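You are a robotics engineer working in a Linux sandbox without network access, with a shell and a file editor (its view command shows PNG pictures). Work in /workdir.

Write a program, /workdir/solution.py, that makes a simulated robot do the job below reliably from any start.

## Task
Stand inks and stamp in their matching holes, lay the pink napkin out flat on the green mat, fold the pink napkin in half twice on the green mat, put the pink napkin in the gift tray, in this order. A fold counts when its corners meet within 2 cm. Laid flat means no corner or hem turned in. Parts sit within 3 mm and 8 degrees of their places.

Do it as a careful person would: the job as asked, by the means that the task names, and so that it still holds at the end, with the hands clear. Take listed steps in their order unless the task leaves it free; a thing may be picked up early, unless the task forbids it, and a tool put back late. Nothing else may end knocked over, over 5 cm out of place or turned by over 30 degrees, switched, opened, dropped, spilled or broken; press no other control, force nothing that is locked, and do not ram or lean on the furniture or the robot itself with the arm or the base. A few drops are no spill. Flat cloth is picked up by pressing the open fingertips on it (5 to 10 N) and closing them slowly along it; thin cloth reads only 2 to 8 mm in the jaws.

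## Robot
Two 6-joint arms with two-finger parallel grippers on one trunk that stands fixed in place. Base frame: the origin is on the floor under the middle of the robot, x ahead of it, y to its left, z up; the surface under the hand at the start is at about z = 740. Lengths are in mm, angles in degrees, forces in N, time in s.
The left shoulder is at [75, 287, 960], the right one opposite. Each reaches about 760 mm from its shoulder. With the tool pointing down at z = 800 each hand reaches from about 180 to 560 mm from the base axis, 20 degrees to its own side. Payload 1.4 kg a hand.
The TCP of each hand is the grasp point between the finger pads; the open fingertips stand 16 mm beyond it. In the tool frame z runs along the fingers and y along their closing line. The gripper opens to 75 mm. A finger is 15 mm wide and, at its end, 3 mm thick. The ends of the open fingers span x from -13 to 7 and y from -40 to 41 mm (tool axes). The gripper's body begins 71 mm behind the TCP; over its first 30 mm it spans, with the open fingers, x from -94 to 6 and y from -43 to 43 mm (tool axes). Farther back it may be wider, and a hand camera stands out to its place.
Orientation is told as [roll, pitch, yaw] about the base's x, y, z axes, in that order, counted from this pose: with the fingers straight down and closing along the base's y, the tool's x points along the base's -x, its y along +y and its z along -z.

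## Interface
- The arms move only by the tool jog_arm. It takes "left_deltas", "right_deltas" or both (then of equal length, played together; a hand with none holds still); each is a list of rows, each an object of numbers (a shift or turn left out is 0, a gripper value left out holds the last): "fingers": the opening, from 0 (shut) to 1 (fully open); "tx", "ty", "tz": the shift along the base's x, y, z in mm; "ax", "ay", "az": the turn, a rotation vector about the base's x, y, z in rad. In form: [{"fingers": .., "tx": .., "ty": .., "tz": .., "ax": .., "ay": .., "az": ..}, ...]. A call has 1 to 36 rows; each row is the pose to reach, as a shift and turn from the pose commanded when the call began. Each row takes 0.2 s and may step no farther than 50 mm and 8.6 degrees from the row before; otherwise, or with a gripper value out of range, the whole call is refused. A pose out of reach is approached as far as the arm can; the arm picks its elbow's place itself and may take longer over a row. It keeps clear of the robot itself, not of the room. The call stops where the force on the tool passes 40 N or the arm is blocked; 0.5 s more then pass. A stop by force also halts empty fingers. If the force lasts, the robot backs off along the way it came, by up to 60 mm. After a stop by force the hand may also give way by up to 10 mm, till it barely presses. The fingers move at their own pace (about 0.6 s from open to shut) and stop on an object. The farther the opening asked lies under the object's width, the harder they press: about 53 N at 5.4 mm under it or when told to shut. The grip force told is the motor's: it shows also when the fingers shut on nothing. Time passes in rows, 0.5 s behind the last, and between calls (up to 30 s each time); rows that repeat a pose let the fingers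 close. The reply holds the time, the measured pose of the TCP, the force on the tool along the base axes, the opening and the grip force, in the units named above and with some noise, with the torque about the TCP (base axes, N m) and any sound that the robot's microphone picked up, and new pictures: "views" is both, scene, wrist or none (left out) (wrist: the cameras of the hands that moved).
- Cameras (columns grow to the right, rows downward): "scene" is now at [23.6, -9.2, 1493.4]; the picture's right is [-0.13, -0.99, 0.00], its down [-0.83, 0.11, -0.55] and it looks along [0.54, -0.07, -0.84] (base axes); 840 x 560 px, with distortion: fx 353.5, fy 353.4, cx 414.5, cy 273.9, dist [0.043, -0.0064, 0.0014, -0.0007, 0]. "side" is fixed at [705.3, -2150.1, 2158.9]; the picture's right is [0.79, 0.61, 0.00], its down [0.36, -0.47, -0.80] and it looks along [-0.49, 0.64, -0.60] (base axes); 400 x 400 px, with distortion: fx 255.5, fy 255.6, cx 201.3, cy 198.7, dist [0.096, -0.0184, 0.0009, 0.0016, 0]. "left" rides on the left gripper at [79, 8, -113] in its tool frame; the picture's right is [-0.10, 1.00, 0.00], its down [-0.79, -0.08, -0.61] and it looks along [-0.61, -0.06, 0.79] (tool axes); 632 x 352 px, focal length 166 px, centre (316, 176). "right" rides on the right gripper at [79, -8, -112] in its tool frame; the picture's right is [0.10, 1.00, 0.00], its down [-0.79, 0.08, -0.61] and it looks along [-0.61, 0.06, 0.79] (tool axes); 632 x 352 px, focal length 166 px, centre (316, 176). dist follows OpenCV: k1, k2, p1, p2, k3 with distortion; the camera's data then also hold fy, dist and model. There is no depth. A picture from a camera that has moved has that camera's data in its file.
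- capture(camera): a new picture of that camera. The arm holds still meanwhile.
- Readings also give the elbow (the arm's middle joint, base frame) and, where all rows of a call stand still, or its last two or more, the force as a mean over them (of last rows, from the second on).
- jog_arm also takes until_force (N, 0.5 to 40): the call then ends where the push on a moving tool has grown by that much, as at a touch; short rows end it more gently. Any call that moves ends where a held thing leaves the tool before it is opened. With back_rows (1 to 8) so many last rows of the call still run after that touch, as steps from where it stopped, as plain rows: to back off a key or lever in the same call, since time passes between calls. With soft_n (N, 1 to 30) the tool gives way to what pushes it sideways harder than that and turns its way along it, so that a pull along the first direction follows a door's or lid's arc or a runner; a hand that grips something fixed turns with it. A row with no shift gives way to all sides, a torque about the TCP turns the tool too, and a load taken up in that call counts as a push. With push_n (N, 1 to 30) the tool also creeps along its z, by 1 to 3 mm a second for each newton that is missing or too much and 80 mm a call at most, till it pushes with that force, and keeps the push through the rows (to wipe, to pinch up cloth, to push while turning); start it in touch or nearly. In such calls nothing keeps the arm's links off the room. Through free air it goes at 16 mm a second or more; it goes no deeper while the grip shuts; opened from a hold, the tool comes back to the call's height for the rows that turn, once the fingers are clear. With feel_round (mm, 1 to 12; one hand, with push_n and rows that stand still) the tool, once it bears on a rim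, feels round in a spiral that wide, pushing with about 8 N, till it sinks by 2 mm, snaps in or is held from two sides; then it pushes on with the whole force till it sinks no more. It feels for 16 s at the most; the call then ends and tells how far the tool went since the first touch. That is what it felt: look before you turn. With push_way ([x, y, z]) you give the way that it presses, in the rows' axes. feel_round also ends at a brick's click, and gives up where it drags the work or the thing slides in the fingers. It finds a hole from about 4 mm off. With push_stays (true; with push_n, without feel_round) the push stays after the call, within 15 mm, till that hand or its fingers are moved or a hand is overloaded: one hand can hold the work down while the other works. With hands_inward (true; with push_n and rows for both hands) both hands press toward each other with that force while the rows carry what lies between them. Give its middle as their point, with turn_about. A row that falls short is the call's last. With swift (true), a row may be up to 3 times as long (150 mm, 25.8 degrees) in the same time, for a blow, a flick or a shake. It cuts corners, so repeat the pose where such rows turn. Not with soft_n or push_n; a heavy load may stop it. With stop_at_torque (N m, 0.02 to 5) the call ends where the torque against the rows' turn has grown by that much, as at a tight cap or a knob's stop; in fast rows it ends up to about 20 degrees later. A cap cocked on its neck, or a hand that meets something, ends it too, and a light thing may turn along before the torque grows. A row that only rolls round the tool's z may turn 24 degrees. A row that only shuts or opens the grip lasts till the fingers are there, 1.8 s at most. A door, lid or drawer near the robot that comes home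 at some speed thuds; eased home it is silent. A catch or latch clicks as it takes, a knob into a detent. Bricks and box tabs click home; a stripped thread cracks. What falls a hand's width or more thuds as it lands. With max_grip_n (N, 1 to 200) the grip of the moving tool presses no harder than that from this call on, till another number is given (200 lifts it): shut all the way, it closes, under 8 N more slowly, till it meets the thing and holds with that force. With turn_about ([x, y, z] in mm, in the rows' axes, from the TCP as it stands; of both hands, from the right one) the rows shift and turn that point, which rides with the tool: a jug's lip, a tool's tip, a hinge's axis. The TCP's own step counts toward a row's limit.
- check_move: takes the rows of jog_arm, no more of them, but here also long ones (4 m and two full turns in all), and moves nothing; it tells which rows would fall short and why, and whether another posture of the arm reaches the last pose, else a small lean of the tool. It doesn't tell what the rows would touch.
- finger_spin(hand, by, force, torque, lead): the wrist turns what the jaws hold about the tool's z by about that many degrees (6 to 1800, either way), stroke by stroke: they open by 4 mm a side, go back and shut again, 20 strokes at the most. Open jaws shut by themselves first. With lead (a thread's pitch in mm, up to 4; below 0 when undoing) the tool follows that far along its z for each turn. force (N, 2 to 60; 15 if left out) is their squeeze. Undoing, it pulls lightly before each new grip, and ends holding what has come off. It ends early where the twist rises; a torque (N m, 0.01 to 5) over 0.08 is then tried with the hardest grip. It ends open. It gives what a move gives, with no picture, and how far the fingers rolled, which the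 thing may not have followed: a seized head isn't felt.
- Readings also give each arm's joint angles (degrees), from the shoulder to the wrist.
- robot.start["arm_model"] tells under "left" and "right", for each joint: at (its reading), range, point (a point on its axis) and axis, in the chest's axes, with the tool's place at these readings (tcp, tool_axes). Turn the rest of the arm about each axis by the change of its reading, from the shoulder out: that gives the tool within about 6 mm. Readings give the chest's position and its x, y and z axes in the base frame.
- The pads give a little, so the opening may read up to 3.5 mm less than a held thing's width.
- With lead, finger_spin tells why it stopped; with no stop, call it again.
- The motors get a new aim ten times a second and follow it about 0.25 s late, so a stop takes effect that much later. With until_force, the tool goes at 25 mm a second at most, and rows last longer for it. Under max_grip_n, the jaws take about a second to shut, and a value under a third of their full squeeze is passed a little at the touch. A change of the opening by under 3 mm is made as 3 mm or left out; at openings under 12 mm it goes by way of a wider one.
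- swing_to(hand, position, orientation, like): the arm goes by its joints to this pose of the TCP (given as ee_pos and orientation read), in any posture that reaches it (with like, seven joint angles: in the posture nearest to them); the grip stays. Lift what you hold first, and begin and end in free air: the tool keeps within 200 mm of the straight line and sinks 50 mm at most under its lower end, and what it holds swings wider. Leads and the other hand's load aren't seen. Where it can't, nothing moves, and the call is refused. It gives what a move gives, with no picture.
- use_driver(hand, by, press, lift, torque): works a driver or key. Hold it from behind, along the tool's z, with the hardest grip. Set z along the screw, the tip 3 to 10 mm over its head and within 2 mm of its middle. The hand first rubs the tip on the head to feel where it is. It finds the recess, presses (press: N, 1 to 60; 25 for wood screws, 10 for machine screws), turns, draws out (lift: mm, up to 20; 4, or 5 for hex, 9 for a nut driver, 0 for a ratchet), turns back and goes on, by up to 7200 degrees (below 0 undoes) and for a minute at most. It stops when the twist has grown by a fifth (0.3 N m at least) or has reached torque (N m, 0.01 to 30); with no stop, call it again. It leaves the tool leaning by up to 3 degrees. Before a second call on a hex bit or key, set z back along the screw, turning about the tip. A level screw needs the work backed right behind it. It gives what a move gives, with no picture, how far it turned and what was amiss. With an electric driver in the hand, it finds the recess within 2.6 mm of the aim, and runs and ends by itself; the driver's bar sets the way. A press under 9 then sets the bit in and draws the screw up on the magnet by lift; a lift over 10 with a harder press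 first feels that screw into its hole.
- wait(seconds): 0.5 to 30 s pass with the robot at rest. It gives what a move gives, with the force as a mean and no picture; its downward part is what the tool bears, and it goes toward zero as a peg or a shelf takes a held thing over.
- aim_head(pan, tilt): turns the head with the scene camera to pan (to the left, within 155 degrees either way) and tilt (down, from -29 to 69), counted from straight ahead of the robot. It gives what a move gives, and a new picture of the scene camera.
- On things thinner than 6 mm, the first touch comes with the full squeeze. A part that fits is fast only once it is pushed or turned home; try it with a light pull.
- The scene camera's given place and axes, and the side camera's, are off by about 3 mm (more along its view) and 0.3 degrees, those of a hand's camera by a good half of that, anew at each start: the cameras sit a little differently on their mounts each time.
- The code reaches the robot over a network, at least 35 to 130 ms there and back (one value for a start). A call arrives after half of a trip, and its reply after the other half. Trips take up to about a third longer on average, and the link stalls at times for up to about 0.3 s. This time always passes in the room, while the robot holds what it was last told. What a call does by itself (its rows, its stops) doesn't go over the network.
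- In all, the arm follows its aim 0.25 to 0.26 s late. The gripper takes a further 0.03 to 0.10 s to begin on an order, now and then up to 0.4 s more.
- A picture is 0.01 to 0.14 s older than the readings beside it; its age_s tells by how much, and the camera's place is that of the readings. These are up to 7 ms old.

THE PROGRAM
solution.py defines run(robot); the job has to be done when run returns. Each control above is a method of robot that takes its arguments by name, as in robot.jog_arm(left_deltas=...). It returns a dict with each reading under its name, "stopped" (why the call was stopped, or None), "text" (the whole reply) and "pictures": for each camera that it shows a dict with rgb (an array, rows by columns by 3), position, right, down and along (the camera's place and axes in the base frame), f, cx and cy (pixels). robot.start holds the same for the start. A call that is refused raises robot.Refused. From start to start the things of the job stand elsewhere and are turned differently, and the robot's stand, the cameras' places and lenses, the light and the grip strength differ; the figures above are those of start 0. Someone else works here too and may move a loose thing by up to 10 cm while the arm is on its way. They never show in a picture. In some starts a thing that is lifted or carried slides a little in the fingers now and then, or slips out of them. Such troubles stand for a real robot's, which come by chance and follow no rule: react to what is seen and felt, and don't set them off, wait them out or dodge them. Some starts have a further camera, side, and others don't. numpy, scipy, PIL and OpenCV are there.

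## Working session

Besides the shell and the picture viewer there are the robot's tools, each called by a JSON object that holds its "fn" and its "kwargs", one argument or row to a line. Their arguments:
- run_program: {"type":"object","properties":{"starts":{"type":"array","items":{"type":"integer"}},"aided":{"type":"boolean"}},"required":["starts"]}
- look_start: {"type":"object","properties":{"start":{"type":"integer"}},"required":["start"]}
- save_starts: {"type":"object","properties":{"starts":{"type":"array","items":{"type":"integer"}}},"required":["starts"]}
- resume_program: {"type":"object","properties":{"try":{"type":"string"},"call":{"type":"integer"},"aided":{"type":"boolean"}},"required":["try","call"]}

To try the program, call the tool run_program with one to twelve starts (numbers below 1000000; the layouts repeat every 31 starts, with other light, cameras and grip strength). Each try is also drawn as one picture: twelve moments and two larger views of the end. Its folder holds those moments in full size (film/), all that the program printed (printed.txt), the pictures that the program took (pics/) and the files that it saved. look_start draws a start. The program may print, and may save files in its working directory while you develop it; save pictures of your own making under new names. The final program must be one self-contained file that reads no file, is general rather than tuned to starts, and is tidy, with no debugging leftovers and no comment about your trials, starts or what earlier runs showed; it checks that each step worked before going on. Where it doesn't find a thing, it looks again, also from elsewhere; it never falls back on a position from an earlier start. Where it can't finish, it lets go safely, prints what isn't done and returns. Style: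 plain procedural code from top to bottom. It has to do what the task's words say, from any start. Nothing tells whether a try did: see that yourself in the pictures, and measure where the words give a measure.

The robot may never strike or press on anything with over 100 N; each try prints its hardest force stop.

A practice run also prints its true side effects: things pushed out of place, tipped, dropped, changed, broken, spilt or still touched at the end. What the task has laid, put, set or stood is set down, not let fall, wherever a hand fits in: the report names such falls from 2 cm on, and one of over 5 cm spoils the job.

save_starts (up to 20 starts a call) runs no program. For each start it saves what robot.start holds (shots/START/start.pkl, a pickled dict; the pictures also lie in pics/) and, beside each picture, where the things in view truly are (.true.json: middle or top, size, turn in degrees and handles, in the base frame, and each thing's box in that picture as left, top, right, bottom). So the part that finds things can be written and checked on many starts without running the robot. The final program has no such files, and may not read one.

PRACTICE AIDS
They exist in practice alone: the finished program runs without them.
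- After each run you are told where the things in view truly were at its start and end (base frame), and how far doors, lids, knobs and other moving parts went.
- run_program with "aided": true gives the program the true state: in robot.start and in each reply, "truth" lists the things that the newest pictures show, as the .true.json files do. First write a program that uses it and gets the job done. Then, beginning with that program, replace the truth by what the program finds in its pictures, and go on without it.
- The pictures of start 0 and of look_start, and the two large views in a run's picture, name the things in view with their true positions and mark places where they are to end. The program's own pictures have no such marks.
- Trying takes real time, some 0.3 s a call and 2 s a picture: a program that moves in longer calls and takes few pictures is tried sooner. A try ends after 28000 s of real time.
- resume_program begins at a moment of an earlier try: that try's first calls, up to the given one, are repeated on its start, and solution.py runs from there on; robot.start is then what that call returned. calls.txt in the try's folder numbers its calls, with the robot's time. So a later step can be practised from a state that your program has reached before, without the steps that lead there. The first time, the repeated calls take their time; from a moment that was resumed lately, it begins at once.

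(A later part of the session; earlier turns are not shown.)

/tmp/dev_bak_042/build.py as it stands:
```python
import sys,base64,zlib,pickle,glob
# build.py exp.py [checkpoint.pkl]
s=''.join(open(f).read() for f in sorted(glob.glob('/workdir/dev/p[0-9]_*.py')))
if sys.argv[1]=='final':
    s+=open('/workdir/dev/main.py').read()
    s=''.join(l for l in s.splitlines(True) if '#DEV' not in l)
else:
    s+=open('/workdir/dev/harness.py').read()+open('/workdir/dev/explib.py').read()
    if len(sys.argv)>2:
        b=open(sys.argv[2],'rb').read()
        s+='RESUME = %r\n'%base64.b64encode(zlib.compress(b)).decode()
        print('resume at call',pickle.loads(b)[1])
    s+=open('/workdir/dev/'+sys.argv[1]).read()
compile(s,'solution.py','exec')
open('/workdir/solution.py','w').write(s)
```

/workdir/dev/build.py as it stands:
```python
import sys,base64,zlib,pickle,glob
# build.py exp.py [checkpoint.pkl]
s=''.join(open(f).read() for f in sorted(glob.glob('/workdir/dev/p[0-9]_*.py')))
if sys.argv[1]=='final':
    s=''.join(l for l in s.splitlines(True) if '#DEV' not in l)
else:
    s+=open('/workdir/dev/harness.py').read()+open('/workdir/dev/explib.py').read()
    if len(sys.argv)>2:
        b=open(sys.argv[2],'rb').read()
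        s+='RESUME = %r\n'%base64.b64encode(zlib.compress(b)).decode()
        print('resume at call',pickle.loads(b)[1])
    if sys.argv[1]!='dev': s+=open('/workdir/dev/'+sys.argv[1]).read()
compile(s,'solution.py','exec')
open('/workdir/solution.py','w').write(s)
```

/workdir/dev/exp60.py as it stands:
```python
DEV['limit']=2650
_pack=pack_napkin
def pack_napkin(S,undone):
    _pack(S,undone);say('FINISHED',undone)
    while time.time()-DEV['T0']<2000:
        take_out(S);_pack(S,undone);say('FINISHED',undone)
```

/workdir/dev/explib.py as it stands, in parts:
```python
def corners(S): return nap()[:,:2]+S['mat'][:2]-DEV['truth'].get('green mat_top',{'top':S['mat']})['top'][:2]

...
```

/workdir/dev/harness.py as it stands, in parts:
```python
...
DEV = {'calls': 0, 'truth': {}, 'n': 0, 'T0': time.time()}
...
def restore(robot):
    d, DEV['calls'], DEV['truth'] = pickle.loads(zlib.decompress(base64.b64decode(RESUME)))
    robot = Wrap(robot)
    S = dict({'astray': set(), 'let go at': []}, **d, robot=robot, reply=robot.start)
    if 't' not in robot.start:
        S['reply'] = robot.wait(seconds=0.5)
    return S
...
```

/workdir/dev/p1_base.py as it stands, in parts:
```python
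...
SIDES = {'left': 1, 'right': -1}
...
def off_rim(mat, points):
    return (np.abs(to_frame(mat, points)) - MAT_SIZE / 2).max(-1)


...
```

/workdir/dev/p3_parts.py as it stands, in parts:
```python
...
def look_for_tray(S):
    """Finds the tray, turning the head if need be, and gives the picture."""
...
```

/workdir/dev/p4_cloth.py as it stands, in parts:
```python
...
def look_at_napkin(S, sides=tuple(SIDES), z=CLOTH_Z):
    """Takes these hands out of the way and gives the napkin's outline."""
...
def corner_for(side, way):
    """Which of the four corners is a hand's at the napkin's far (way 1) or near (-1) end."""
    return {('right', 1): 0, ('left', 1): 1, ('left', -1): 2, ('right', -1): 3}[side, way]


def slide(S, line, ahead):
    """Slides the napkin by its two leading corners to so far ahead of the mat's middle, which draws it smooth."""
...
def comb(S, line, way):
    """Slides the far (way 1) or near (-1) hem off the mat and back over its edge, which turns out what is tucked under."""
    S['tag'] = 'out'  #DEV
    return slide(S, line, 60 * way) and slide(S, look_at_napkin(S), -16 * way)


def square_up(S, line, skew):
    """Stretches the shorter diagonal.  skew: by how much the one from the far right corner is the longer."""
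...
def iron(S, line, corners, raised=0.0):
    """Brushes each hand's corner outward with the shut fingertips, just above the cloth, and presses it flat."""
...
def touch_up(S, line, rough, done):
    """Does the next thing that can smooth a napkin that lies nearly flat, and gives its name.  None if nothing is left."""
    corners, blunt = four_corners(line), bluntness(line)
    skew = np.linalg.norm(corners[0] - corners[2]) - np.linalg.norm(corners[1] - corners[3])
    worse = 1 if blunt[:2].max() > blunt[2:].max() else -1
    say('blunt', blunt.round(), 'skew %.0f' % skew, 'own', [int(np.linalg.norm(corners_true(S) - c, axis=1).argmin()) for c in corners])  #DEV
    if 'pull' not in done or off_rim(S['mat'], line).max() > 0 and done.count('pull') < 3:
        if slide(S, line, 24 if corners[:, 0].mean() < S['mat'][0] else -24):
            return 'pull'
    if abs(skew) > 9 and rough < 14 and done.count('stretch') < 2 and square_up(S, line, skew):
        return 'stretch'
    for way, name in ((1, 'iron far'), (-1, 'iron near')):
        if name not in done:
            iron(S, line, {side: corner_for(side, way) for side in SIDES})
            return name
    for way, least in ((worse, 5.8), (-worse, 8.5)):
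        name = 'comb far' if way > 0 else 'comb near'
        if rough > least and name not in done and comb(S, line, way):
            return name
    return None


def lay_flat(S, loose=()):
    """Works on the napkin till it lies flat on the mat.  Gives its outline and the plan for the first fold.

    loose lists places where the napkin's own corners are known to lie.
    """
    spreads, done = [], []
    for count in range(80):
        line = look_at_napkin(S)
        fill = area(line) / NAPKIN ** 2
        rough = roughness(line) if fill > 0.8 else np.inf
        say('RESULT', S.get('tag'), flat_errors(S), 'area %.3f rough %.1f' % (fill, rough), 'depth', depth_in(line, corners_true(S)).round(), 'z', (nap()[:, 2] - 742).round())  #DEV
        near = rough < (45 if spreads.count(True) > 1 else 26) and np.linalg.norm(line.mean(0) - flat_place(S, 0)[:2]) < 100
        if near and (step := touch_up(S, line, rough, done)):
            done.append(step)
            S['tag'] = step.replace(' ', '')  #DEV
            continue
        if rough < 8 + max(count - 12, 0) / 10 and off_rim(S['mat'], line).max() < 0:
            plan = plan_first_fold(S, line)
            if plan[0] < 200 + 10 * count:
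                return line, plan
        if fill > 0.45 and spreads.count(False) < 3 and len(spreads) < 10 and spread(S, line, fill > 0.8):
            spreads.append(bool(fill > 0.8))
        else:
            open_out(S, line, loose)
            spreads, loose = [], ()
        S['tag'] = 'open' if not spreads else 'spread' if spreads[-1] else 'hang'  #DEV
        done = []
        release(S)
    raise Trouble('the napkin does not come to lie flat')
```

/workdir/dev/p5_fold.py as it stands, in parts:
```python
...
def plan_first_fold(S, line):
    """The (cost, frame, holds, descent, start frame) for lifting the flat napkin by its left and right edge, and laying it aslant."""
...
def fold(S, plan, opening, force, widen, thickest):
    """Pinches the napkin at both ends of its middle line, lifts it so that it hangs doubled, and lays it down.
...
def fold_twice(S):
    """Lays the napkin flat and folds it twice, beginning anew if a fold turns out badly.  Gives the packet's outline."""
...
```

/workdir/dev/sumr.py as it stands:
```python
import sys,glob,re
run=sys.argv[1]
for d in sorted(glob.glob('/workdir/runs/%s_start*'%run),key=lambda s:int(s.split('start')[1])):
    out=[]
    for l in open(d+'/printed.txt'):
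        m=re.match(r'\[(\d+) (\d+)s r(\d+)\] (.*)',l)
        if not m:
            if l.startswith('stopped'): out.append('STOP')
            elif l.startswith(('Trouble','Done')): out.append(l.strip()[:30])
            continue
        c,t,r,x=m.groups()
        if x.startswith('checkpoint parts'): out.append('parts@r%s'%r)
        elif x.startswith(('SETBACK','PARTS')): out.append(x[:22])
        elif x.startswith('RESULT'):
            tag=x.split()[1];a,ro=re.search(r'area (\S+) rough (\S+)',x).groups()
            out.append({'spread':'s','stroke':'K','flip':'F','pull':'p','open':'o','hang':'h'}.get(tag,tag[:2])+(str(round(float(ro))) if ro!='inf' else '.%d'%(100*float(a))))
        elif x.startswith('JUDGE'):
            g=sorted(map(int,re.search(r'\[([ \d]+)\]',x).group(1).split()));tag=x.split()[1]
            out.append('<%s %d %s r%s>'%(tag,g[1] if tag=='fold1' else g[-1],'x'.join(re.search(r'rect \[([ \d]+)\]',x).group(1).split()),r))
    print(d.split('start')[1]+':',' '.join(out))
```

```bash
cd /workdir/dev; python3 - <<'E'
s=open('p4_cloth.py').read()
a=s.index("    if 'pull' not in done or off_rim");b=s.index("    for way, least in ((worse")
s=s[:a]+'''    inward = 1 if corners[:, 0].mean() < S['mat'][0] else -1
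    pulled = 'pull' in done and off_rim(S['mat'], line).max() < 0 or done.count('pull') > 2
    for way in (inward, -inward)[:1 + pulled]:
        if ('iron', way) not in done:
            iron(S, line, {side: corner_for(side, way) for side in SIDES})
            return 'iron', way
    if not pulled and slide(S, line, 24 * inward):
        return 'pull'
    if abs(skew) > 9 and rough < 14 and done.count('stretch') < 2 and square_up(S, line, skew):
        return 'stretch'
'''+s[b:]
s=s.replace('''        name = 'comb far' if way > 0 else 'comb near'
        if rough > least and name not in done and comb(S, line, way):
            return name
''','''        if rough > least and ('comb', way) not in done and comb(S, line, way):
            return 'comb', way
''').replace("S['tag'] = step.replace(' ', '')  #DEV","S['tag'] = step if isinstance(step, str) else step[0] + 'NF'[step[1] > 0]  #DEV")
open('p4_cloth.py','w').write(s)
s=open('sumr.py').read()
s=s.replace("'hang':'h'}","'hang':'h','ironF':'I','ironN':'i','combF':'C','combN':'c','stretch':'X'}")
open('sumr.py','w').write(s)
E
cat > exp61.py <<'E'
def run(robot):
    S=restore(robot);look_for_tray(S)
    line=look_at_napkin(S)
    comb(S,line,1);comb(S,line,-1);square_up(S,line,15);square_up(S,line,-15)
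    print(touch_up(S,line,9,['pull',('iron',1)]),touch_up(S,line,9,['pull',('iron',1),('iron',-1)]))
    plan=plan_first_fold(S,line);fold(S,plan,44,7,3,1)
    S['tag']='x';fold_twice(S)
E
python3 build.py exp61.py ../runs/082_start3/ck_flat438.pkl;  R=../runs/082_start3; P=$R/p438_head_pull.pkl; timeout 300 python3 mock.py $R/ck_flat438.pkl $P $P $P $P $P $P $P $P $P $P $R/p475_head_fold1.pkl $R/p475_head_fold1.pkl $R/p475_head_fold1.pkl $R/p513_head_fold2.pkl 2>&1 | cut -c1-200 | grep -v ' open ' | head -70
```

```text
resume at call 438
[440 0s r0] slide 60 [487.7 -23.6   0. ] [537.4 -24.1   0. ] 30
[449 17s r0] dragged [[50, 7, -21, 13], [49, -9, -17, -10]] [308 315 317 310 440 443]
[452 23s r1] slide -16 [487.7 -23.6   0. ] [461.4 -24.1   0. ] 30
[461 38s r1] dragged [[-26, 8, -2, 3], [-27, -8, -3, -2]] [308 315 317 310 440 443]
[462 39s r1] slide -60 [487.7 -23.6   0. ] [417.4 -24.1   0. ] 30
[469 49s r1] dragged [[-70, 8, -1, 4], [-71, -8, -3, -4]] [308 315 317 310 440 443]
[472 53s r1] slide 16 [487.7 -23.6   0. ] [493.4 -24.1   0. ] 30
[481 70s r1] dragged [[6, 7, -12, 7], [5, -9, -11, -6]] [308 315 317 310 440 443]
[490 83s r1] dragged [[9, 10, -26, 14], [-10, -10, -7, -6]] [308 315 317 310 440 443]
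[500 100s r1] dragged [[-10, 10, -5, 6], [10, -10, -28, -7]] [308 315 317 310 440 443]
[501 101s r1] blunt [1. 4. 5. 3.] skew 4 own [1, 0, 3, 2]
[509 114s r1] ironed {'left': 2, 'right': 3} [3, 2] [[2, 2, 5], [0, 1, 4]] [[-12, 11], [-13, -10]] [[0, 0], [0, 0], [0, 0], [0, 0]] [1. 5. 1. 1.] [1. 5. 1. 1.]
[510 115s r1] blunt [1. 4. 5. 3.] skew 4 own [1, 0, 3, 2]
[510 115s r1] slide -60 [487.7 -23.6   0. ] [417.4 -24.1   0. ] 30
[517 125s r1] dragged [[-70, 8, -1, 4], [-71, -8, -3, -4]] [308 315 317 310 440 443]
[520 129s r1] slide 16 [487.7 -23.6   0. ] [493.4 -24.1   0. ] 30
[529 146s r1] dragged [[6, 7, -12, 7], [5, -9, -11, -6]] [308 315 317 310 440 443]
('iron', -1) ('comb', -1)
[530 147s r5] fold 19 [487.7 -23.6   0.4] [397.4  54.9 -47. ] {'left': [137.0, -90.0, 1.0], 'right': [-137.0, 90.0, 1.0]} (270, 167, 36)
[530 147s r5] before [[155, 158, -159, -153], [155, -160, -153, 157]] [1 5 1 1] [24.0, 24.0] [[7, -3, 23], [7, 2, 23]]
[538 163s r5] centred left 132.5 132.5
[539 164s r5] centred right 132.5 132.5
[556 189s r5] pinch 44 7 [('l', [487, 113, -90, 1]), ('r', [489, -161, 90, 1])] [[[-5, -26], [-3, 28]], [[-1, -8], [-1, 8]], [[0, -2], [0, 3]], [[-3, -1], [-3, -1]]] [1.5, 1.5]
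[561 199s r6] RESULT x [308 315 317 310 440 443] area 1.010 rough 4.0 depth [-3. -2. -3. -2.] z [1. 5. 1. 1.]
[561 199s r6] blunt [1. 4. 5. 3.] skew 4 own [1, 0, 3, 2]
[570 215s r6] ironed {'left': 2, 'right': 3} [3, 2] [[0, -1, 5], [0, 1, 4]] [[-12, 11], [-13, -10]] [[0, 0], [0, 0], [0, 0], [0, 0]] [1. 5. 1. 1.] [1. 5. 1. 1.]
[573 219s r6] RESULT ironN [308 315 317 310 440 443] area 1.010 rough 4.0 depth [-3. -2. -3. -2.] z [1. 5. 1. 1.]
[573 219s r6] blunt [1. 4. 5. 3.] skew 4 own [1, 0, 3, 2]
[573 219s r6] slide -24 [487.7 -23.6   0. ] [453.4 -24.1   0. ] 30
[582 234s r6] dragged [[-34, 8, -2, 3], [-35, -8, -3, -3]] [308 315 317 310 440 443]
[585 239s r6] RESULT pull [308 315 317 310 440 443] area 1.010 rough 4.0 depth [-3. -2. -3. -2.] z [1. 5. 1. 1.]
[585 239s r6] blunt [1. 4. 5. 3.] skew 4 own [1, 0, 3, 2]
[594 256s r6] ironed {'left': 1, 'right': 0} [0, 1] [[1, 2, -13], [1, 0, -13]] [[-46, 11], [-46, -11]] [[0, 0], [0, 0], [0, 0], [0, 0]] [1. 5. 1. 1.] [1. 5. 1. 1.]
[597 262s r6] RESULT ironF [308 315 317 310 440 443] area 1.010 rough 4.0 depth [-3. -2. -3. -2.] z [1. 5. 1. 1.]
[597 262s r6] blunt [1. 4. 5. 3.] skew 4 own [1, 0, 3, 2]
[597 262s r10] checkpoint flat597
[597 262s r10] fold 19 [487.7 -23.6   0.4] [397.4  54.9 -47. ] {'left': [137.0, -90.0, 1.0], 'right': [-137.0, 90.0, 1.0]} (270, 167, 36)
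[597 262s r10] before [[155, 158, -159, -153], [155, -160, -153, 157]] [1 5 1 1] [1.5, 1.5] [[-3, -1, 6], [-2, 2, 6]]
[605 277s r10] centred left 132.5 132.5
[606 278s r10] centred right 132.5 132.5
[623 303s r10] pinch 44 7 [('l', [487, 113, -90, 1]), ('r', [489, -161, 90, 1])] [[[-5, -26], [-3, 28]], [[-1, -8], [-1, 8]], [[0, -2], [0, 3]], [[-3, -1], [-3, -1]]] [1.5, 1.5]
[623 303s r10] pinched [[155, 158, -159, -153], [155, -160, -153, 157]] [1 5 1 1] [1.5, 1.5] [[6, -3, 16], [6, 2, 15]]
[626 311s r10] hanging [[109, 343, 124, -100], [232, 20, -209, 6]] [1 5 1 1] [1.5, 1.5] [[-1, 1, 9], [2, 1, 8]]
[627 313s r10] touched [[109, 343, 124, -100], [232, 20, -209, 6]] [1 5 1 1] [1.5, 1.5] [[0, 0, 10], [-4, -4, -7]]
[629 316s r10] laid [[109, 343, 124, -100], [232, 20, -209, 6]] [1 5 1 1] [1.5, 1.5] [[-3, 0, 0], [0, 1, 5]]
[636 327s r10] JUDGE fold1 [315 310 317 308 440 443] rect [159 320] area 222 sides [318 154 317 157] [[109, 343, 124, -100], [232, 20, -209, 6]] [1 5 1 1]
[636 327s r10] checkpoint fold1_636
[636 327s r11] fold 15 [459.9   8.6  46.6] [380.  -30.1 -10. ] {'left': [58.0, -90.0, 40.0], 'right': [-58.0, 90.0, 4.0]} (300, 156, 44)
[636 327s r11] before [[215, -10, -225, 3], [-46, -266, -33, 177]] [1 5 1 1] [26.0, 26.0] [[0, -2, 2], [1, 1, 2]]
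[644 342s r11] centred left 132.5 132.5
[645 343s r11] centred right 132.5 132.5
[662 377s r11] pinch 70 10 [('l', [418, 48, -43, 40]), ('r', [502, -31, 137, 4])] [[[-78, -9], [18, 46]], [[-27, 0], [11, 35]], [[-9, 0], [5, 19]], [[-3, -3], [3, 27]]] [1.5, 1.5]
[662 377s r11] pinched [[215, -10, -225, 3], [-46, -266, -33, 177]] [1 5 1 1] [1.5, 1.5] [[5, -4, 12], [5, 3, 18]]
[665 385s r11] hanging [[229, 289, -24, -74], [206, -103, -155, 151]] [1 5 1 1] [1.5, 1.5] [[0, 0, 10], [-3, 2, 6]]
[666 388s r11] touched [[229, 289, -24, -74], [206, -103, -155, 151]] [1 5 1 1] [1.5, 1.5] [[-1, 1, 7], [-2, -1, 7]]
[668 391s r11] laid [[229, 289, -24, -74], [206, -103, -155, 151]] [1 5 1 1] [1.5, 1.5] [[3, -3, 5], [-7, -11, -9]]
[675 401s r11] JUDGE fold2 [315 310 317 308 440 443] rect [159 320] area 222 sides [318 154 317 157] [[229, 289, -24, -74], [206, -103, -155, 151]] [1 5 1 1]
[675 401s r11] checkpoint fold2_675
[675 401s r11] fold 15 [459.9   8.6  46.6] [380.  -30.1 -10. ] {'left': [58.0, -90.0, 40.0], 'right': [-58.0, 90.0, 4.0]} (300, 156, 44)
[675 401s r11] before [[215, -10, -225, 3], [-46, -266, -33, 177]] [1 5 1 1] [26.0, 26.0] [[0, -2, 2], [1, 1, 2]]
[683 417s r11] centred left 132.5 132.5
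[684 418s r11] centred right 132.5 132.5
[701 452s r11] pinch 70 10 [('l', [418, 48, -43, 40]), ('r', [502, -31, 137, 4])] [[[-78, -9], [18, 46]], [[-27, 0], [11, 35]], [[-9, 0], [5, 19]], [[-3, -3], [3, 27]]] [1.5, 1.5]
[701 452s r11] pinched [[215, -10, -225, 3], [-46, -266, -33, 177]] [1 5 1 1] [1.5, 1.5] [[5, -4, 12], [5, 3, 18]]
[704 460s r11] hanging [[229, 289, -24, -74], [206, -103, -155, 151]] [1 5 1 1] [1.5, 1.5] [[0, 0, 10], [-3, 2, 6]]
[705 462s r11] touched [[229, 289, -24, -74], [206, -103, -155, 151]] [1 5 1 1] [1.5, 1.5] [[-1, 1, 7], [-2, -1, 7]]
[707 465s r11] laid [[229, 289, -24, -74], [206, -103, -155, 151]] [1 5 1 1] [1.5, 1.5] [[3, -3, 5], [-7, -11, -9]]
[714 476s r12] JUDGE fold2 [315 310 317 308 440 443] rect [160 165] area 159 sides [166 161 155 158] [[229, 289, -24, -74], [206, -103, -155, 151]] [1 5 1 1]
[714 476s r12] checkpoint fold2_714
[722 489s r12] ironed {'right': 0} [1] [[-4, -1, -9]] [[-20, -10]] [[0, 0], [0, 0], [0, 0], [0, 0]] [1. 5. 1. 1.] [1. 5. 1. 1.]
```

```bash
cd /workdir/dev; python3 build.py exp60.py
```

```text
(no output)
```

{"fn": "run_program", "kwargs": {
  "starts": [2,4,8,9,12,14,18,19,31,47,48,38],
  "aided": true
}}

```text
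start 2: the program ran to its end; ended at 1712 s after 977 calls; force stops 0; side effects: none; picture: runs/090_start2/film.png
truly, at the start (base frame, mm): gift tray middle [388.0, 220.0, 754.0], turned -149.0 degrees; blue ink bottle middle [219.0, -226.0, 769.0], turned 35.0 degrees; red ink bottle middle [311.0, -356.0, 769.0], turned 108.0 degrees; yellow ink bottle middle [404.0, -383.0, 769.0], turned -34.0 degrees; green ink bottle middle [259.0, -396.0, 769.0], turned 0.0 degrees; snowflake stamp middle [424.0, -454.0, 767.0], turned 18.0 degrees; pink napkin middle [561.0, -326.0, 756.0], its own corners [[530.0, -233.0, 744.0], [513.0, -313.0, 741.0], [552.0, -492.0, 741.0], [644.0, -270.0, 741.0]], 32% lying open; green mat top [425.0, -100.0, 742.0], turned -90.0 degrees; gift tray top [405.0, 194.0, 746.0], turned -149.0 degrees
truly, at the end (base frame, mm): gift tray middle [392.0, 269.0, 753.0], turned -108.0 degrees; blue ink bottle middle [316.0, 378.0, 773.0], turned -138.0 degrees; red ink bottle middle [304.0, 341.0, 773.0], turned -72.0 degrees; yellow ink bottle middle [292.0, 304.0, 773.0], turned 150.0 degrees; green ink bottle middle [280.0, 266.0, 773.0], turned -162.0 degrees; snowflake stamp middle [267.0, 228.0, 771.0], turned -147.0 degrees; pink napkin middle [432.0, -74.0, 744.0], its own corners [[578.0, -241.0, 743.0], [593.0, 70.0, 746.0], [279.0, 87.0, 743.0], [284.0, -204.0, 743.0]], 97% lying open; green mat top [425.0, -100.0, 742.0], turned -90.0 degrees; gift tray top [421.0, 260.0, 744.0], turned -108.0 degrees; green album page middle [347.0, -615.0, 755.0], turned -87.0 degrees
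^^^^^^^^
  File "solution.py", line 2306, in call
    if time.time() - DEV['T0'] > DEV.get('limit', 3300): DEV['limit'] = 1e9; raise TimeoutError('dev limit')
                                                                             ^^^^^^^^^^^^^^^^^^^^^^^^^^^^^^^
TimeoutError: dev limit

Done.

start 4: the program ran to its end; ended at 1730 s after 974 calls; force stops 0; side effects: none; picture: runs/090_start4/film.png
truly, at the start (base frame, mm): gift tray middle [388.0, 236.0, 754.0], turned -106.0 degrees; blue ink bottle middle [435.0, -433.0, 769.0], turned 65.0 degrees; red ink bottle middle [354.0, -455.0, 769.0], turned -106.0 degrees; yellow ink bottle middle [290.0, -471.0, 769.0], turned -139.0 degrees; green ink bottle middle [312.0, -333.0, 769.0], turned 13.0 degrees; snowflake stamp middle [221.0, -222.0, 767.0], turned -95.0 degrees; pink napkin middle [548.0, -344.0, 757.0], its own corners [[505.0, -264.0, 743.0], [503.0, -348.0, 741.0], [618.0, -449.0, 741.0], [654.0, -279.0, 741.0]], 30% lying open; green mat top [425.0, -100.0, 742.0], turned -90.0 degrees; gift tray top [418.0, 228.0, 745.0], turned -106.0 degrees
truly, at the end (base frame, mm): gift tray middle [395.0, 275.0, 753.0], turned -106.0 degrees; blue ink bottle middle [315.0, 382.0, 773.0], turned -171.0 degrees; red ink bottle middle [303.0, 344.0, 773.0], turned -50.0 degrees; yellow ink bottle middle [293.0, 306.0, 773.0], turned -80.0 degrees; green ink bottle middle [283.0, 268.0, 773.0], turned 179.0 degrees; snowflake stamp middle [272.0, 229.0, 771.0], turned -118.0 degrees; pink napkin middle [435.0, -76.0, 744.0], its own corners [[299.0, -247.0, 743.0], [606.0, -206.0, 749.0], [567.0, 103.0, 743.0], [263.0, 48.0, 744.0]], 95% lying open; green mat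 top [425.0, -100.0, 742.0], turned -90.0 degrees; gift tray top [425.0, 267.0, 744.0], turned -106.0 degrees; green album page middle [346.0, -615.0, 755.0], turned -87.0 degrees
^^^^^^^^
  File "solution.py", line 2306, in call
    if time.time() - DEV['T0'] > DEV.get('limit', 3300): DEV['limit'] = 1e9; raise TimeoutError('dev limit')
                                                                             ^^^^^^^^^^^^^^^^^^^^^^^^^^^^^^^
TimeoutError: dev limit

Done.

start 8: the program ran to its end; ended at 1739 s after 989 calls; force stops 4, the hardest at 47 N; side effects: kit napkin is still touched; picture: runs/090_start8/film.png
truly, at the start (base frame, mm): gift tray middle [521.0, 309.0, 755.0], turned 25.0 degrees; blue ink bottle middle [523.0, -349.0, 769.0], turned 76.0 degrees; red ink bottle middle [274.0, -296.0, 769.0], turned 121.0 degrees; yellow ink bottle middle [411.0, -350.0, 769.0], turned -147.0 degrees; green ink bottle middle [257.0, -187.0, 769.0], turned 107.0 degrees; snowflake stamp middle [377.0, -240.0, 767.0], turned 41.0 degrees; pink napkin middle [551.0, -159.0, 757.0], its own corners [[526.0, -67.0, 744.0], [514.0, -161.0, 741.0], [577.0, -300.0, 741.0], [653.0, -97.0, 743.0]], 33% lying open; green mat top [475.0, 50.0, 742.0], turned -90.0 degrees; gift tray top [508.0, 337.0, 745.0], turned 25.0 degrees; green album page middle [396.0, -465.0, 755.0], turned -87.0 degrees; purple album page middle [482.0, -465.0, 755.0], turned -88.0 degrees; ribbed drying rest middle [485.0, -465.0, 746.0], turned -90.0 degrees
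truly, at the end (base frame, mm): gift tray middle [514.0, 421.0, 753.0], turned 1.0 degrees; blue ink bottle middle [436.0, 313.0, 773.0], turned 124.0 degrees; red ink bottle middle [475.0, 314.0, 773.0], turned -148.0 degrees; yellow ink bottle middle [514.0, 315.0, 773.0], turned -44.0 degrees; green ink bottle middle [553.0, 315.0, 773.0], turned 153.0 degrees; snowflake stamp middle [595.0, 316.0, 771.0], turned 98.0 degrees; pink napkin middle [282.0, -49.0, 1128.0], its own corners [[216.0, -175.0, 1073.0], [267.0, -198.0, 1064.0], [281.0, 94.0, 1062.0], [278.0, 98.0, 1058.0]], 9% lying open; green mat top [475.0, 50.0, 742.0], turned -90.0 degrees; gift tray top [513.0, 452.0, 744.0], turned 1.0 degrees
s now the measured one
stopped: stopped in row 8 (right hand): the force on the tool passed its limit at 47 N (the readings are from after the stop); the commanded pose is now the measured one
Not done: laying the napkin flat; folding it twice; putting it in the tray; leaving the tray in its place

start 9: the program ran to its end; ended at 1898 s after 1074 calls; force stops 0; side effects: none; picture: runs/090_start9/film.png
truly, at the start (base frame, mm): gift tray middle [460.0, 289.0, 754.0], turned 151.0 degrees; blue ink bottle middle [371.0, -315.0, 769.0], turned -159.0 degrees; red ink bottle middle [319.0, -334.0, 769.0], turned 6.0 degrees; yellow ink bottle middle [401.0, -419.0, 769.0], turned -99.0 degrees; green ink bottle middle [227.0, -267.0, 769.0], turned 31.0 degrees; snowflake stamp middle [251.0, -456.0, 767.0], turned 11.0 degrees; pink napkin middle [528.0, -196.0, 758.0], its own corners [[497.0, -117.0, 744.0], [505.0, -222.0, 741.0], [606.0, -317.0, 741.0], [547.0, -148.0, 768.0]], 20% lying open; green mat top [425.0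, 0.0, 742.0], turned -90.0 degrees; gift tray top [445.0, 261.0, 746.0], turned 151.0 degrees; green album page middle [346.0, -515.0, 755.0], turned -87.0 degrees
truly, at the end (base frame, mm): gift tray middle [449.0, 367.0, 753.0], turned 179.0 degrees; blue ink bottle middle [531.0, 473.0, 773.0], turned -28.0 degrees; red ink bottle middle [491.0, 473.0, 773.0], turned 110.0 degrees; yellow ink bottle middle [452.0, 474.0, 773.0], turned 19.0 degrees; green ink bottle middle [413.0, 475.0, 773.0], turned 169.0 degrees; snowflake stamp middle [372.0, 475.0, 771.0], turned 158.0 degrees; pink napkin middle [405.0, 1.0, 745.0], its own corners [[359.0, -167.0, 743.0], [354.0, -153.0, 744.0], [562.0, 69.0, 747.0], [562.0, 74.0, 743.0]], 49% lying open; green mat top [425.0, 0.0, 742.0], turned -90.0 degrees; gift tray top [448.0, 336.0, 744.0], turned 179.0 degrees; green album page middle [346.0, -515.0, 755.0], turned -87.0 degrees; purple album page middle [432.0, -515.0, 755.0], turned -88.0 degrees; ribbed drying rest middle [435.0, -515.0, 746.0], turned -90.0 degrees
3300): DEV['limit'] = 1e9; raise TimeoutError('dev limit')
                                                                             ^^^^^^^^^^^^^^^^^^^^^^^^^^^^^^^
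TimeoutError: dev limit

Not done: laying the napkin flat; folding it twice; putting it in the tray; leaving the tray in its place

start 12: the program ran to its end; ended at 1506 s after 878 calls; force stops 0; side effects: none; picture: runs/090_start12/film.png
truly, at the start (base frame, mm): gift tray middle [527.0, 440.0, 753.0], turned 86.0 degrees; blue ink bottle middle [292.0, -225.0, 769.0], turned 163.0 degrees; red ink bottle middle [413.0, -246.0, 769.0], turned 160.0 degrees; yellow ink bottle middle [461.0, -322.0, 769.0], turned -49.0 degrees; green ink bottle middle [351.0, -220.0, 769.0], turned -1.0 degrees; snowflake stamp middle [395.0, -333.0, 767.0], turned 3.0 degrees; pink napkin middle [587.0, -209.0, 758.0], its own corners [[543.0, -123.0, 744.0], [531.0, -212.0, 741.0], [647.0, -341.0, 741.0], [688.0, -144.0, 741.0]], 31% lying open; green mat top [475.0, 50.0, 742.0], turned -90.0 degrees; gift tray top [496.0, 443.0, 744.0], turned 86.0 degrees; green album page middle [396.0, -465.0, 755.0], turned -87.0 degrees; purple album page middle [482.0, -465.0, 755.0], turned -88.0 degrees
truly, at the end (base frame, mm): gift tray middle [526.0, 440.0, 753.0], turned 86.0 degrees; blue ink bottle middle [627.0, 353.0, 773.0], turned -72.0 degrees; red ink bottle middle [630.0, 392.0, 773.0], turned -61.0 degrees; yellow ink bottle middle [632.0, 431.0, 773.0], turned 97.0 degrees; green ink bottle middle [634.0, 470.0, 773.0], turned 109.0 degrees; snowflake stamp middle [637.0, 511.0, 771.0], turned 127.0 degrees; pink napkin middle [501.0, 451.0, 747.0], its own corners [[419.0, 376.0, 746.0], [429.0, 373.0, 757.0], [420.0, 384.0, 755.0], [424.0, 398.0, 754.0]], 26% lying open; green mat top [475.0, 50.0, 742.0], turned -90.0 degrees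; gift tray top [495.0, 442.0, 744.0], turned 86.0 degrees; green album page middle [396.0, -465.0, 755.0], turned -87.0 degrees; purple album page middle [482.0, -465.0, 755.0], turned -88.0 degrees
6], [429, 373, 757], [420, 384, 755], [424, 398, 754]] 
[878 1505s r2232] JUDGE home [15 14 14 23 12 25] rect [162 170] area 160 sides [157 157 158 174] [[-137, -133, -145, -158], [93, 103, 95, 100]] [ 4 15 13 12]
[878 1505s r2232] in tray 8.0 10.991912841796875
[878 1505s r2232] FINISHED []
Done.

start 14: the program ran to its end; ended at 1582 s after 923 calls; force stops 0; side effects: none; picture: runs/090_start14/film.png
truly, at the start (base frame, mm): gift tray middle [413.0, 344.0, 754.0], turned 170.0 degrees; blue ink bottle middle [276.0, -484.0, 769.0], turned 154.0 degrees; red ink bottle middle [274.0, -245.0, 769.0], turned -97.0 degrees; yellow ink bottle middle [409.0, -284.0, 769.0], turned -40.0 degrees; green ink bottle middle [354.0, -275.0, 769.0], turned -129.0 degrees; snowflake stamp middle [269.0, -364.0, 767.0], turned 159.0 degrees; pink napkin middle [520.0, -192.0, 761.0], its own corners [[495.0, -108.0, 743.0], [473.0, -192.0, 743.0], [552.0, -338.0, 741.0], [555.0, -131.0, 768.0]], 22% lying open; green mat top [425.0, 0.0, 742.0], turned -90.0 degrees; gift tray top [408.0, 314.0, 745.0], turned 170.0 degrees
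truly, at the end (base frame, mm): gift tray middle [413.0, 342.0, 754.0], turned 171.0 degrees; blue ink bottle middle [510.0, 433.0, 773.0], turned -54.0 degrees; red ink bottle middle [472.0, 440.0, 773.0], turned -16.0 degrees; yellow ink bottle middle [433.0, 447.0, 773.0], turned 46.0 degrees; green ink bottle middle [395.0, 453.0, 773.0], turned -27.0 degrees; snowflake stamp middle [354.0, 460.0, 771.0], turned -70.0 degrees; pink napkin middle [393.0, 310.0, 749.0], its own corners [[448.0, 224.0, 757.0], [448.0, 219.0, 751.0], [445.0, 217.0, 748.0], [435.0, 222.0, 750.0]], 26% lying open; green mat top [425.0, 0.0, 742.0], turned -90.0 degrees; gift tray top [408.0, 311.0, 745.0], turned 171.0 degrees; green album page middle [346.0, -515.0, 755.0], turned -87.0 degrees; purple album page middle [432.0, -515.0, 755.0], turned -88.0 degrees; ribbed drying rest middle [435.0, -515.0, 746.0], turned -90.0 degrees
224, 757], [448, 219, 751], [445, 217, 748], [435, 222, 750]] 
[923 1582s r2178] JUDGE home [ 7 11  4 14 11 13] rect [161 162] area 157 sides [158 162 160 154] [[32, 37, 38, 32], [109, 108, 105, 95]] [15  9  6  8]
[923 1582s r2178] in tray 2.0 5.9080657958984375
[923 1582s r2178] FINISHED []
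Done.

start 18: the program ran to its end; ended at 1868 s after 1053 calls; force stops 0; side effects: none; picture: runs/090_start18/film.png
truly, at the start (base frame, mm): gift tray middle [414.0, 238.0, 753.0], turned -85.0 degrees; blue ink bottle middle [351.0, -394.0, 769.0], turned 84.0 degrees; red ink bottle middle [293.0, -500.0, 769.0], turned -126.0 degrees; yellow ink bottle middle [293.0, -363.0, 769.0], turned -129.0 degrees; green ink bottle middle [440.0, -512.0, 769.0], turned 107.0 degrees; snowflake stamp middle [221.0, -224.0, 767.0], turned -135.0 degrees; pink napkin middle [551.0, -295.0, 757.0], its own corners [[529.0, -204.0, 743.0], [494.0, -288.0, 743.0], [553.0, -454.0, 741.0], [651.0, -252.0, 741.0]], 29% lying open; green mat top [425.0, -100.0, 742.0], turned -90.0 degrees; gift tray top [445.0, 241.0, 744.0], turned -85.0 degrees; green album page middle [346.0, -615.0, 755.0], turned -87.0 degrees; white album page middle [346.0, -753.0, 755.0], turned -89.0 degrees; purple album page middle [432.0, -615.0, 755.0], turned -88.0 degrees; ribbed drying rest middle [435.0, -615.0, 746.0], turned -90.0 degrees; album front cover middle [436.0, -753.0, 756.0], turned -92.0 degrees; ribbed drying rest middle [435.0, -753.0, 746.0], turned -90.0 degrees; red album page middle [518.0, -615.0, 755.0], turned -91.0 degrees
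truly, at the end (base frame, mm): gift tray middle [409.0, 307.0, 753.0], turned -93.0 degrees; blue ink bottle middle [306.0, 392.0, 773.0], turned -115.0 degrees; red ink bottle middle [305.0, 353.0, 773.0], turned 66.0 degrees; yellow ink bottle middle [302.0, 313.0, 773.0], turned 43.0 degrees; green ink bottle middle [300.0, 274.0, 773.0], turned 157.0 degrees; snowflake stamp middle [299.0, 234.0, 771.0], turned -175.0 degrees; pink napkin middle [384.0, -45.0, 744.0], its own corners [[321.0, -209.0, 745.0], [540.0, 7.0, 744.0], [551.0, 15.0, 743.0], [326.0, -206.0, 745.0]], 51% lying open; green mat top [425.0, -100.0, 742.0], turned -90.0 degrees; gift tray top [440.0, 305.0, 744.0], turned -93.0 degrees; green album page middle [346.0, -615.0, 755.0], turned -87.0 degrees
^^^^^^^^
  File "solution.py", line 2306, in call
    if time.time() - DEV['T0'] > DEV.get('limit', 3300): DEV['limit'] = 1e9; raise TimeoutError('dev limit')
                                                                             ^^^^^^^^^^^^^^^^^^^^^^^^^^^^^^^
TimeoutError: dev limit

Done.

start 19: the program ran to its end; ended at 1935 s after 1072 calls; force stops 0; side effects: none; picture: runs/090_start19/film.png
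truly, at the start (base frame, mm): gift tray middle [450.0, 241.0, 754.0], turned 33.0 degrees; blue ink bottle middle [349.0, -399.0, 769.0], turned -121.0 degrees; red ink bottle middle [221.0, -220.0, 770.0], turned -146.0 degrees; yellow ink bottle middle [380.0, -307.0, 769.0], turned -82.0 degrees; green ink bottle middle [284.0, -402.0, 769.0], turned -113.0 degrees; snowflake stamp middle [258.0, -344.0, 767.0], turned -121.0 degrees; pink napkin middle [587.0, -311.0, 758.0], its own corners [[580.0, -218.0, 743.0], [535.0, -298.0, 741.0], [593.0, -438.0, 741.0], [650.0, -275.0, 743.0]], 26% lying open; green mat top [425.0, -50.0, 742.0], turned -90.0 degrees; gift tray top [433.0, 267.0, 745.0], turned 33.0 degrees; green album page middle [346.0, -565.0, 755.0], turned -87.0 degrees; purple album page middle [432.0, -565.0, 755.0], turned -88.0 degrees; ribbed drying rest middle [435.0, -565.0, 746.0], turned -90.0 degrees; red album page middle [518.0, -565.0, 755.0], turned -91.0 degrees
truly, at the end (base frame, mm): gift tray middle [452.0, 337.0, 753.0], turned 92.0 degrees; blue ink bottle middle [561.0, 262.0, 773.0], turned 77.0 degrees; red ink bottle middle [560.0, 300.0, 773.0], turned -47.0 degrees; yellow ink bottle middle [558.0, 339.0, 773.0], turned 97.0 degrees; pink napkin middle [419.0, -68.0, 744.0], its own corners [[259.0, 90.0, 743.0], [555.0, 70.0, 757.0], [578.0, -226.0, 743.0], [261.0, -224.0, 743.0]], 99% lying open; green mat top [425.0, -50.0, 742.0], turned -90.0 degrees; gift tray top [421.0, 335.0, 744.0], turned 92.0 degrees; green album page middle [346.0, -565.0, 755.0], turned -87.0 degrees; purple album page middle [432.0, -565.0, 755.0], turned -88.0 degrees; ribbed drying rest middle [435.0, -565.0, 746.0], turned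 -90.0 degrees; red album page middle [518.0, -565.0, 755.0], turned -91.0 degrees
^^^^^^^^
  File "solution.py", line 2306, in call
    if time.time() - DEV['T0'] > DEV.get('limit', 3300): DEV['limit'] = 1e9; raise TimeoutError('dev limit')
                                                                             ^^^^^^^^^^^^^^^^^^^^^^^^^^^^^^^
TimeoutError: dev limit

Done.

start 31: the program ran to its end; ended at 1865 s after 1063 calls; force stops 0; side effects: none; picture: runs/090_start31/film.png
truly, at the start (base frame, mm): gift tray middle [485.0, 254.0, 754.0], turned 125.0 degrees; blue ink bottle middle [426.0, -380.0, 769.0], turned -170.0 degrees; red ink bottle middle [383.0, -316.0, 769.0], turned 7.0 degrees; yellow ink bottle middle [519.0, -343.0, 769.0], turned 130.0 degrees; green ink bottle middle [367.0, -524.0, 769.0], turned 126.0 degrees; snowflake stamp middle [317.0, -191.0, 767.0], turned -138.0 degrees; pink napkin middle [664.0, -273.0, 758.0], its own corners [[612.0, -191.0, 744.0], [620.0, -289.0, 741.0], [736.0, -416.0, 741.0], [676.0, -217.0, 756.0]], 24% lying open; green mat top [525.0, -50.0, 742.0], turned -90.0 degrees; gift tray top [459.0, 236.0, 745.0], turned 125.0 degrees; green album page middle [446.0, -565.0, 755.0], turned -87.0 degrees; white album page middle [446.0, -703.0, 755.0], turned -89.0 degrees; purple album page middle [532.0, -565.0, 755.0], turned -88.0 degrees; ribbed drying rest middle [535.0, -565.0, 746.0], turned -90.0 degrees; album front cover middle [536.0, -703.0, 756.0], turned -92.0 degrees; ribbed drying rest middle [535.0, -703.0, 746.0], turned -90.0 degrees; red album page middle [618.0, -565.0, 755.0], turned -91.0 degrees
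truly, at the end (base frame, mm): gift tray middle [484.0, 319.0, 753.0], turned 106.0 degrees; blue ink bottle middle [608.0, 271.0, 773.0], turned -94.0 degrees; yellow ink bottle middle [587.0, 346.0, 773.0], turned 154.0 degrees; green ink bottle middle [576.0, 383.0, 773.0], turned -177.0 degrees; pink napkin middle [580.0, -30.0, 744.0], its own corners [[424.0, 117.0, 747.0], [718.0, 109.0, 741.0], [743.0, -175.0, 742.0], [435.0, -185.0, 752.0]], 95% lying open; green mat top [525.0, -50.0, 742.0], turned -90.0 degrees; gift tray top [454.0, 310.0, 744.0], turned 106.0 degrees; red album page middle [618.0, -565.0, 755.0], turned -91.0 degrees
^^^^^^^^
  File "solution.py", line 2306, in call
    if time.time() - DEV['T0'] > DEV.get('limit', 3300): DEV['limit'] = 1e9; raise TimeoutError('dev limit')
                                                                             ^^^^^^^^^^^^^^^^^^^^^^^^^^^^^^^
TimeoutError: dev limit

Done.

start 47: the program ran to its end; ended at 1749 s after 945 calls; force stops 0; side effects: none; picture: runs/090_start47/film.png
truly, at the start (base frame, mm): gift tray middle [562.0, 263.0, 755.0], turned -112.0 degrees; blue ink bottle middle [468.0, -217.0, 769.0], turned -6.0 degrees; red ink bottle middle [319.0, -198.0, 769.0], turned 97.0 degrees; yellow ink bottle middle [367.0, -384.0, 769.0], turned 146.0 degrees; green ink bottle middle [473.0, -301.0, 769.0], turned 11.0 degrees; snowflake stamp middle [387.0, -248.0, 767.0], turned 132.0 degrees; pink napkin middle [651.0, -212.0, 758.0], its own corners [[600.0, -136.0, 744.0], [611.0, -222.0, 741.0], [736.0, -324.0, 741.0], [669.0, -125.0, 743.0]], 28% lying open; green mat top [525.0, 50.0, 742.0], turned -90.0 degrees; gift tray top [590.0, 251.0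, 746.0], turned -112.0 degrees; white album page middle [446.0, -603.0, 755.0], turned -89.0 degrees; green album page middle [446.0, -465.0, 755.0], turned -87.0 degrees; purple album page middle [532.0, -465.0, 755.0], turned -88.0 degrees; album front cover middle [536.0, -603.0, 756.0], turned -92.0 degrees; ribbed drying rest middle [535.0, -603.0, 746.0], turned -90.0 degrees; ribbed drying rest middle [535.0, -465.0, 746.0], turned -90.0 degrees; teal album page middle [618.0, -603.0, 755.0], turned -93.0 degrees
truly, at the end (base frame, mm): gift tray middle [548.0, 415.0, 753.0], turned -103.0 degrees; blue ink bottle middle [463.0, 516.0, 773.0], turned 88.0 degrees; red ink bottle middle [454.0, 478.0, 773.0], turned -126.0 degrees; yellow ink bottle middle [445.0, 440.0, 773.0], turned 176.0 degrees; green ink bottle middle [437.0, 402.0, 773.0], turned 23.0 degrees; snowflake stamp middle [428.0, 362.0, 771.0], turned 142.0 degrees; pink napkin middle [543.0, 24.0, 744.0], its own corners [[389.0, -135.0, 746.0], [388.0, 175.0, 746.0], [696.0, 185.0, 745.0], [668.0, -97.0, 749.0]], 96% lying open; green mat top [525.0, 50.0, 742.0], turned -90.0 degrees; gift tray top [578.0, 408.0, 744.0], turned -103.0 degrees; green album page middle [446.0, -465.0, 755.0], turned -87.0 degrees
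3300): DEV['limit'] = 1e9; raise TimeoutError('dev limit')
                                                                             ^^^^^^^^^^^^^^^^^^^^^^^^^^^^^^^
TimeoutError: dev limit

Not done: laying the napkin flat; folding it twice; putting it in the tray; leaving the tray in its place

start 48: the program ran to its end; ended at 1439 s after 816 calls; force stops 0; side effects: none; picture: runs/090_start48/film.png
truly, at the start (base frame, mm): gift tray middle [360.0, 354.0, 754.0], turned 74.0 degrees; blue ink bottle middle [416.0, -317.0, 769.0], turned 24.0 degrees; red ink bottle middle [287.0, -275.0, 769.0], turned -175.0 degrees; yellow ink bottle middle [198.0, -262.0, 769.0], turned -62.0 degrees; green ink bottle middle [308.0, -216.0, 769.0], turned -18.0 degrees; snowflake stamp middle [274.0, -349.0, 767.0], turned -69.0 degrees; pink napkin middle [477.0, -186.0, 760.0], its own corners [[443.0, -105.0, 743.0], [466.0, -221.0, 741.0], [538.0, -314.0, 741.0], [525.0, -116.0, 759.0]], 21% lying open; green mat top [375.0, 50.0, 742.0], turned -90.0 degrees; gift tray top [330.0, 362.0, 745.0], turned 74.0 degrees; green album page middle [296.0, -465.0, 755.0], turned -87.0 degrees; purple album page middle [382.0, -465.0, 755.0], turned -88.0 degrees; ribbed drying rest middle [385.0, -465.0, 746.0], turned -90.0 degrees; red album page middle [468.0, -465.0, 755.0], turned -91.0 degrees
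truly, at the end (base frame, mm): gift tray middle [362.0, 351.0, 754.0], turned 75.0 degrees; blue ink bottle middle [444.0, 247.0, 775.0], turned 47.0 degrees; red ink bottle middle [454.0, 284.0, 775.0], turned -155.0 degrees; yellow ink bottle middle [464.0, 322.0, 774.0], turned 3.0 degrees; green ink bottle middle [474.0, 360.0, 774.0], turned 128.0 degrees; snowflake stamp middle [486.0, 399.0, 771.0], turned 53.0 degrees; pink napkin middle [345.0, 362.0, 749.0], its own corners [[253.0, 301.0, 747.0], [253.0, 318.0, 754.0], [271.0, 304.0, 756.0], [267.0, 296.0, 748.0]], 27% lying open; green mat top [375.0, 50.0, 742.0], turned -90.0 degrees; gift tray top [332.0, 359.0, 745.0], turned 75.0 degrees; green album page middle [296.0, -465.0, 755.0], turned -87.0 degrees; purple album page middle [382.0, -465.0, 755.0], turned -88.0 degrees; ribbed drying rest middle [385.0, -465.0, 746.0], turned -90.0 degrees; white album page middle [296.0, -603.0, 755.0], turned -89.0 degrees; red album page middle [468.0, -465.0, 755.0], turned -91.0 degrees
 747], [253, 318, 754], [271, 304, 756], [267, 296, 748]] 
[816 1438s r2001] JUDGE home [18 12 22 14 20 26] rect [167 179] area 163 sides [184 156 151 171] [[-73, -90, -75, -67], [-66, -65, -48, -53]] [ 5 12 14  6]
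[816 1438s r2001] in tray 5.0 19.78753662109375
[816 1438s r2001] FINISHED []
Done.

start 38: the program ran to its end; ended at 1861 s after 1047 calls; force stops 1, the hardest at 40 N; side effects: none; picture: runs/090_start38/film.png
truly, at the start (base frame, mm): gift tray middle [400.0, 173.0, 755.0], turned -148.0 degrees; blue ink bottle middle [247.0, -486.0, 769.0], turned 172.0 degrees; red ink bottle middle [430.0, -325.0, 769.0], turned -28.0 degrees; yellow ink bottle middle [239.0, -354.0, 769.0], turned -112.0 degrees; green ink bottle middle [340.0, -326.0, 769.0], turned -33.0 degrees; snowflake stamp middle [443.0, -449.0, 767.0], turned -119.0 degrees; pink napkin middle [564.0, -265.0, 757.0], its own corners [[543.0, -188.0, 743.0], [534.0, -283.0, 741.0], [627.0, -395.0, 741.0], [656.0, -207.0, 742.0]], 28% lying open; green mat top [425.0, -50.0, 742.0], turned -90.0 degrees; gift tray top [417.0, 147.0, 746.0], turned -148.0 degrees; green album page middle [346.0, -565.0, 755.0], turned -87.0 degrees; purple album page middle [432.0, -565.0, 755.0], turned -88.0 degrees; ribbed drying rest middle [435.0, -565.0, 746.0], turned -90.0 degrees; red album page middle [518.0, -565.0, 755.0], turned -91.0 degrees; white album page middle [346.0, -703.0, 755.0], turned -89.0 degrees; album front cover middle [436.0, -703.0, 756.0], turned -92.0 degrees; ribbed drying rest middle [435.0, -703.0, 746.0], turned -90.0 degrees
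truly, at the end (base frame, mm): gift tray middle [397.0, 177.0, 755.0], turned -148.0 degrees; blue ink bottle middle [408.0, 310.0, 773.0], turned -41.0 degrees; red ink bottle middle [375.0, 289.0, 774.0], turned 104.0 degrees; yellow ink bottle middle [342.0, 267.0, 774.0], turned 87.0 degrees; green ink bottle middle [309.0, 247.0, 774.0], turned 96.0 degrees; snowflake stamp middle [274.0, 226.0, 772.0], turned 37.0 degrees; pink napkin middle [399.0, 136.0, 749.0], its own corners [[494.0, 93.0, 757.0], [499.0, 104.0, 747.0], [501.0, 106.0, 747.0], [496.0, 117.0, 756.0]], 26% lying open; green mat top [425.0, -50.0, 742.0], turned -90.0 degrees; gift tray top [413.0, 151.0, 746.0], turned -148.0 degrees; green album page middle [346.0, -565.0, 755.0], turned -87.0 degrees; purple album page middle [432.0, -565.0, 755.0], turned -88.0 degrees
], [499, 104, 747], [501, 106, 747], [496, 117, 756]] 
[1047 1860s r2566] JUDGE home [15 15  2 24 17 16] rect [158 166] area 156 sides [151 168 155 157] [[159, 149, 147, 135], [156, 162, 165, 161]] [15  5  5 14]
[1047 1860s r2566] in tray 8.0 6.3880157470703125
[1047 1860s r2566] FINISHED []
Done.
```

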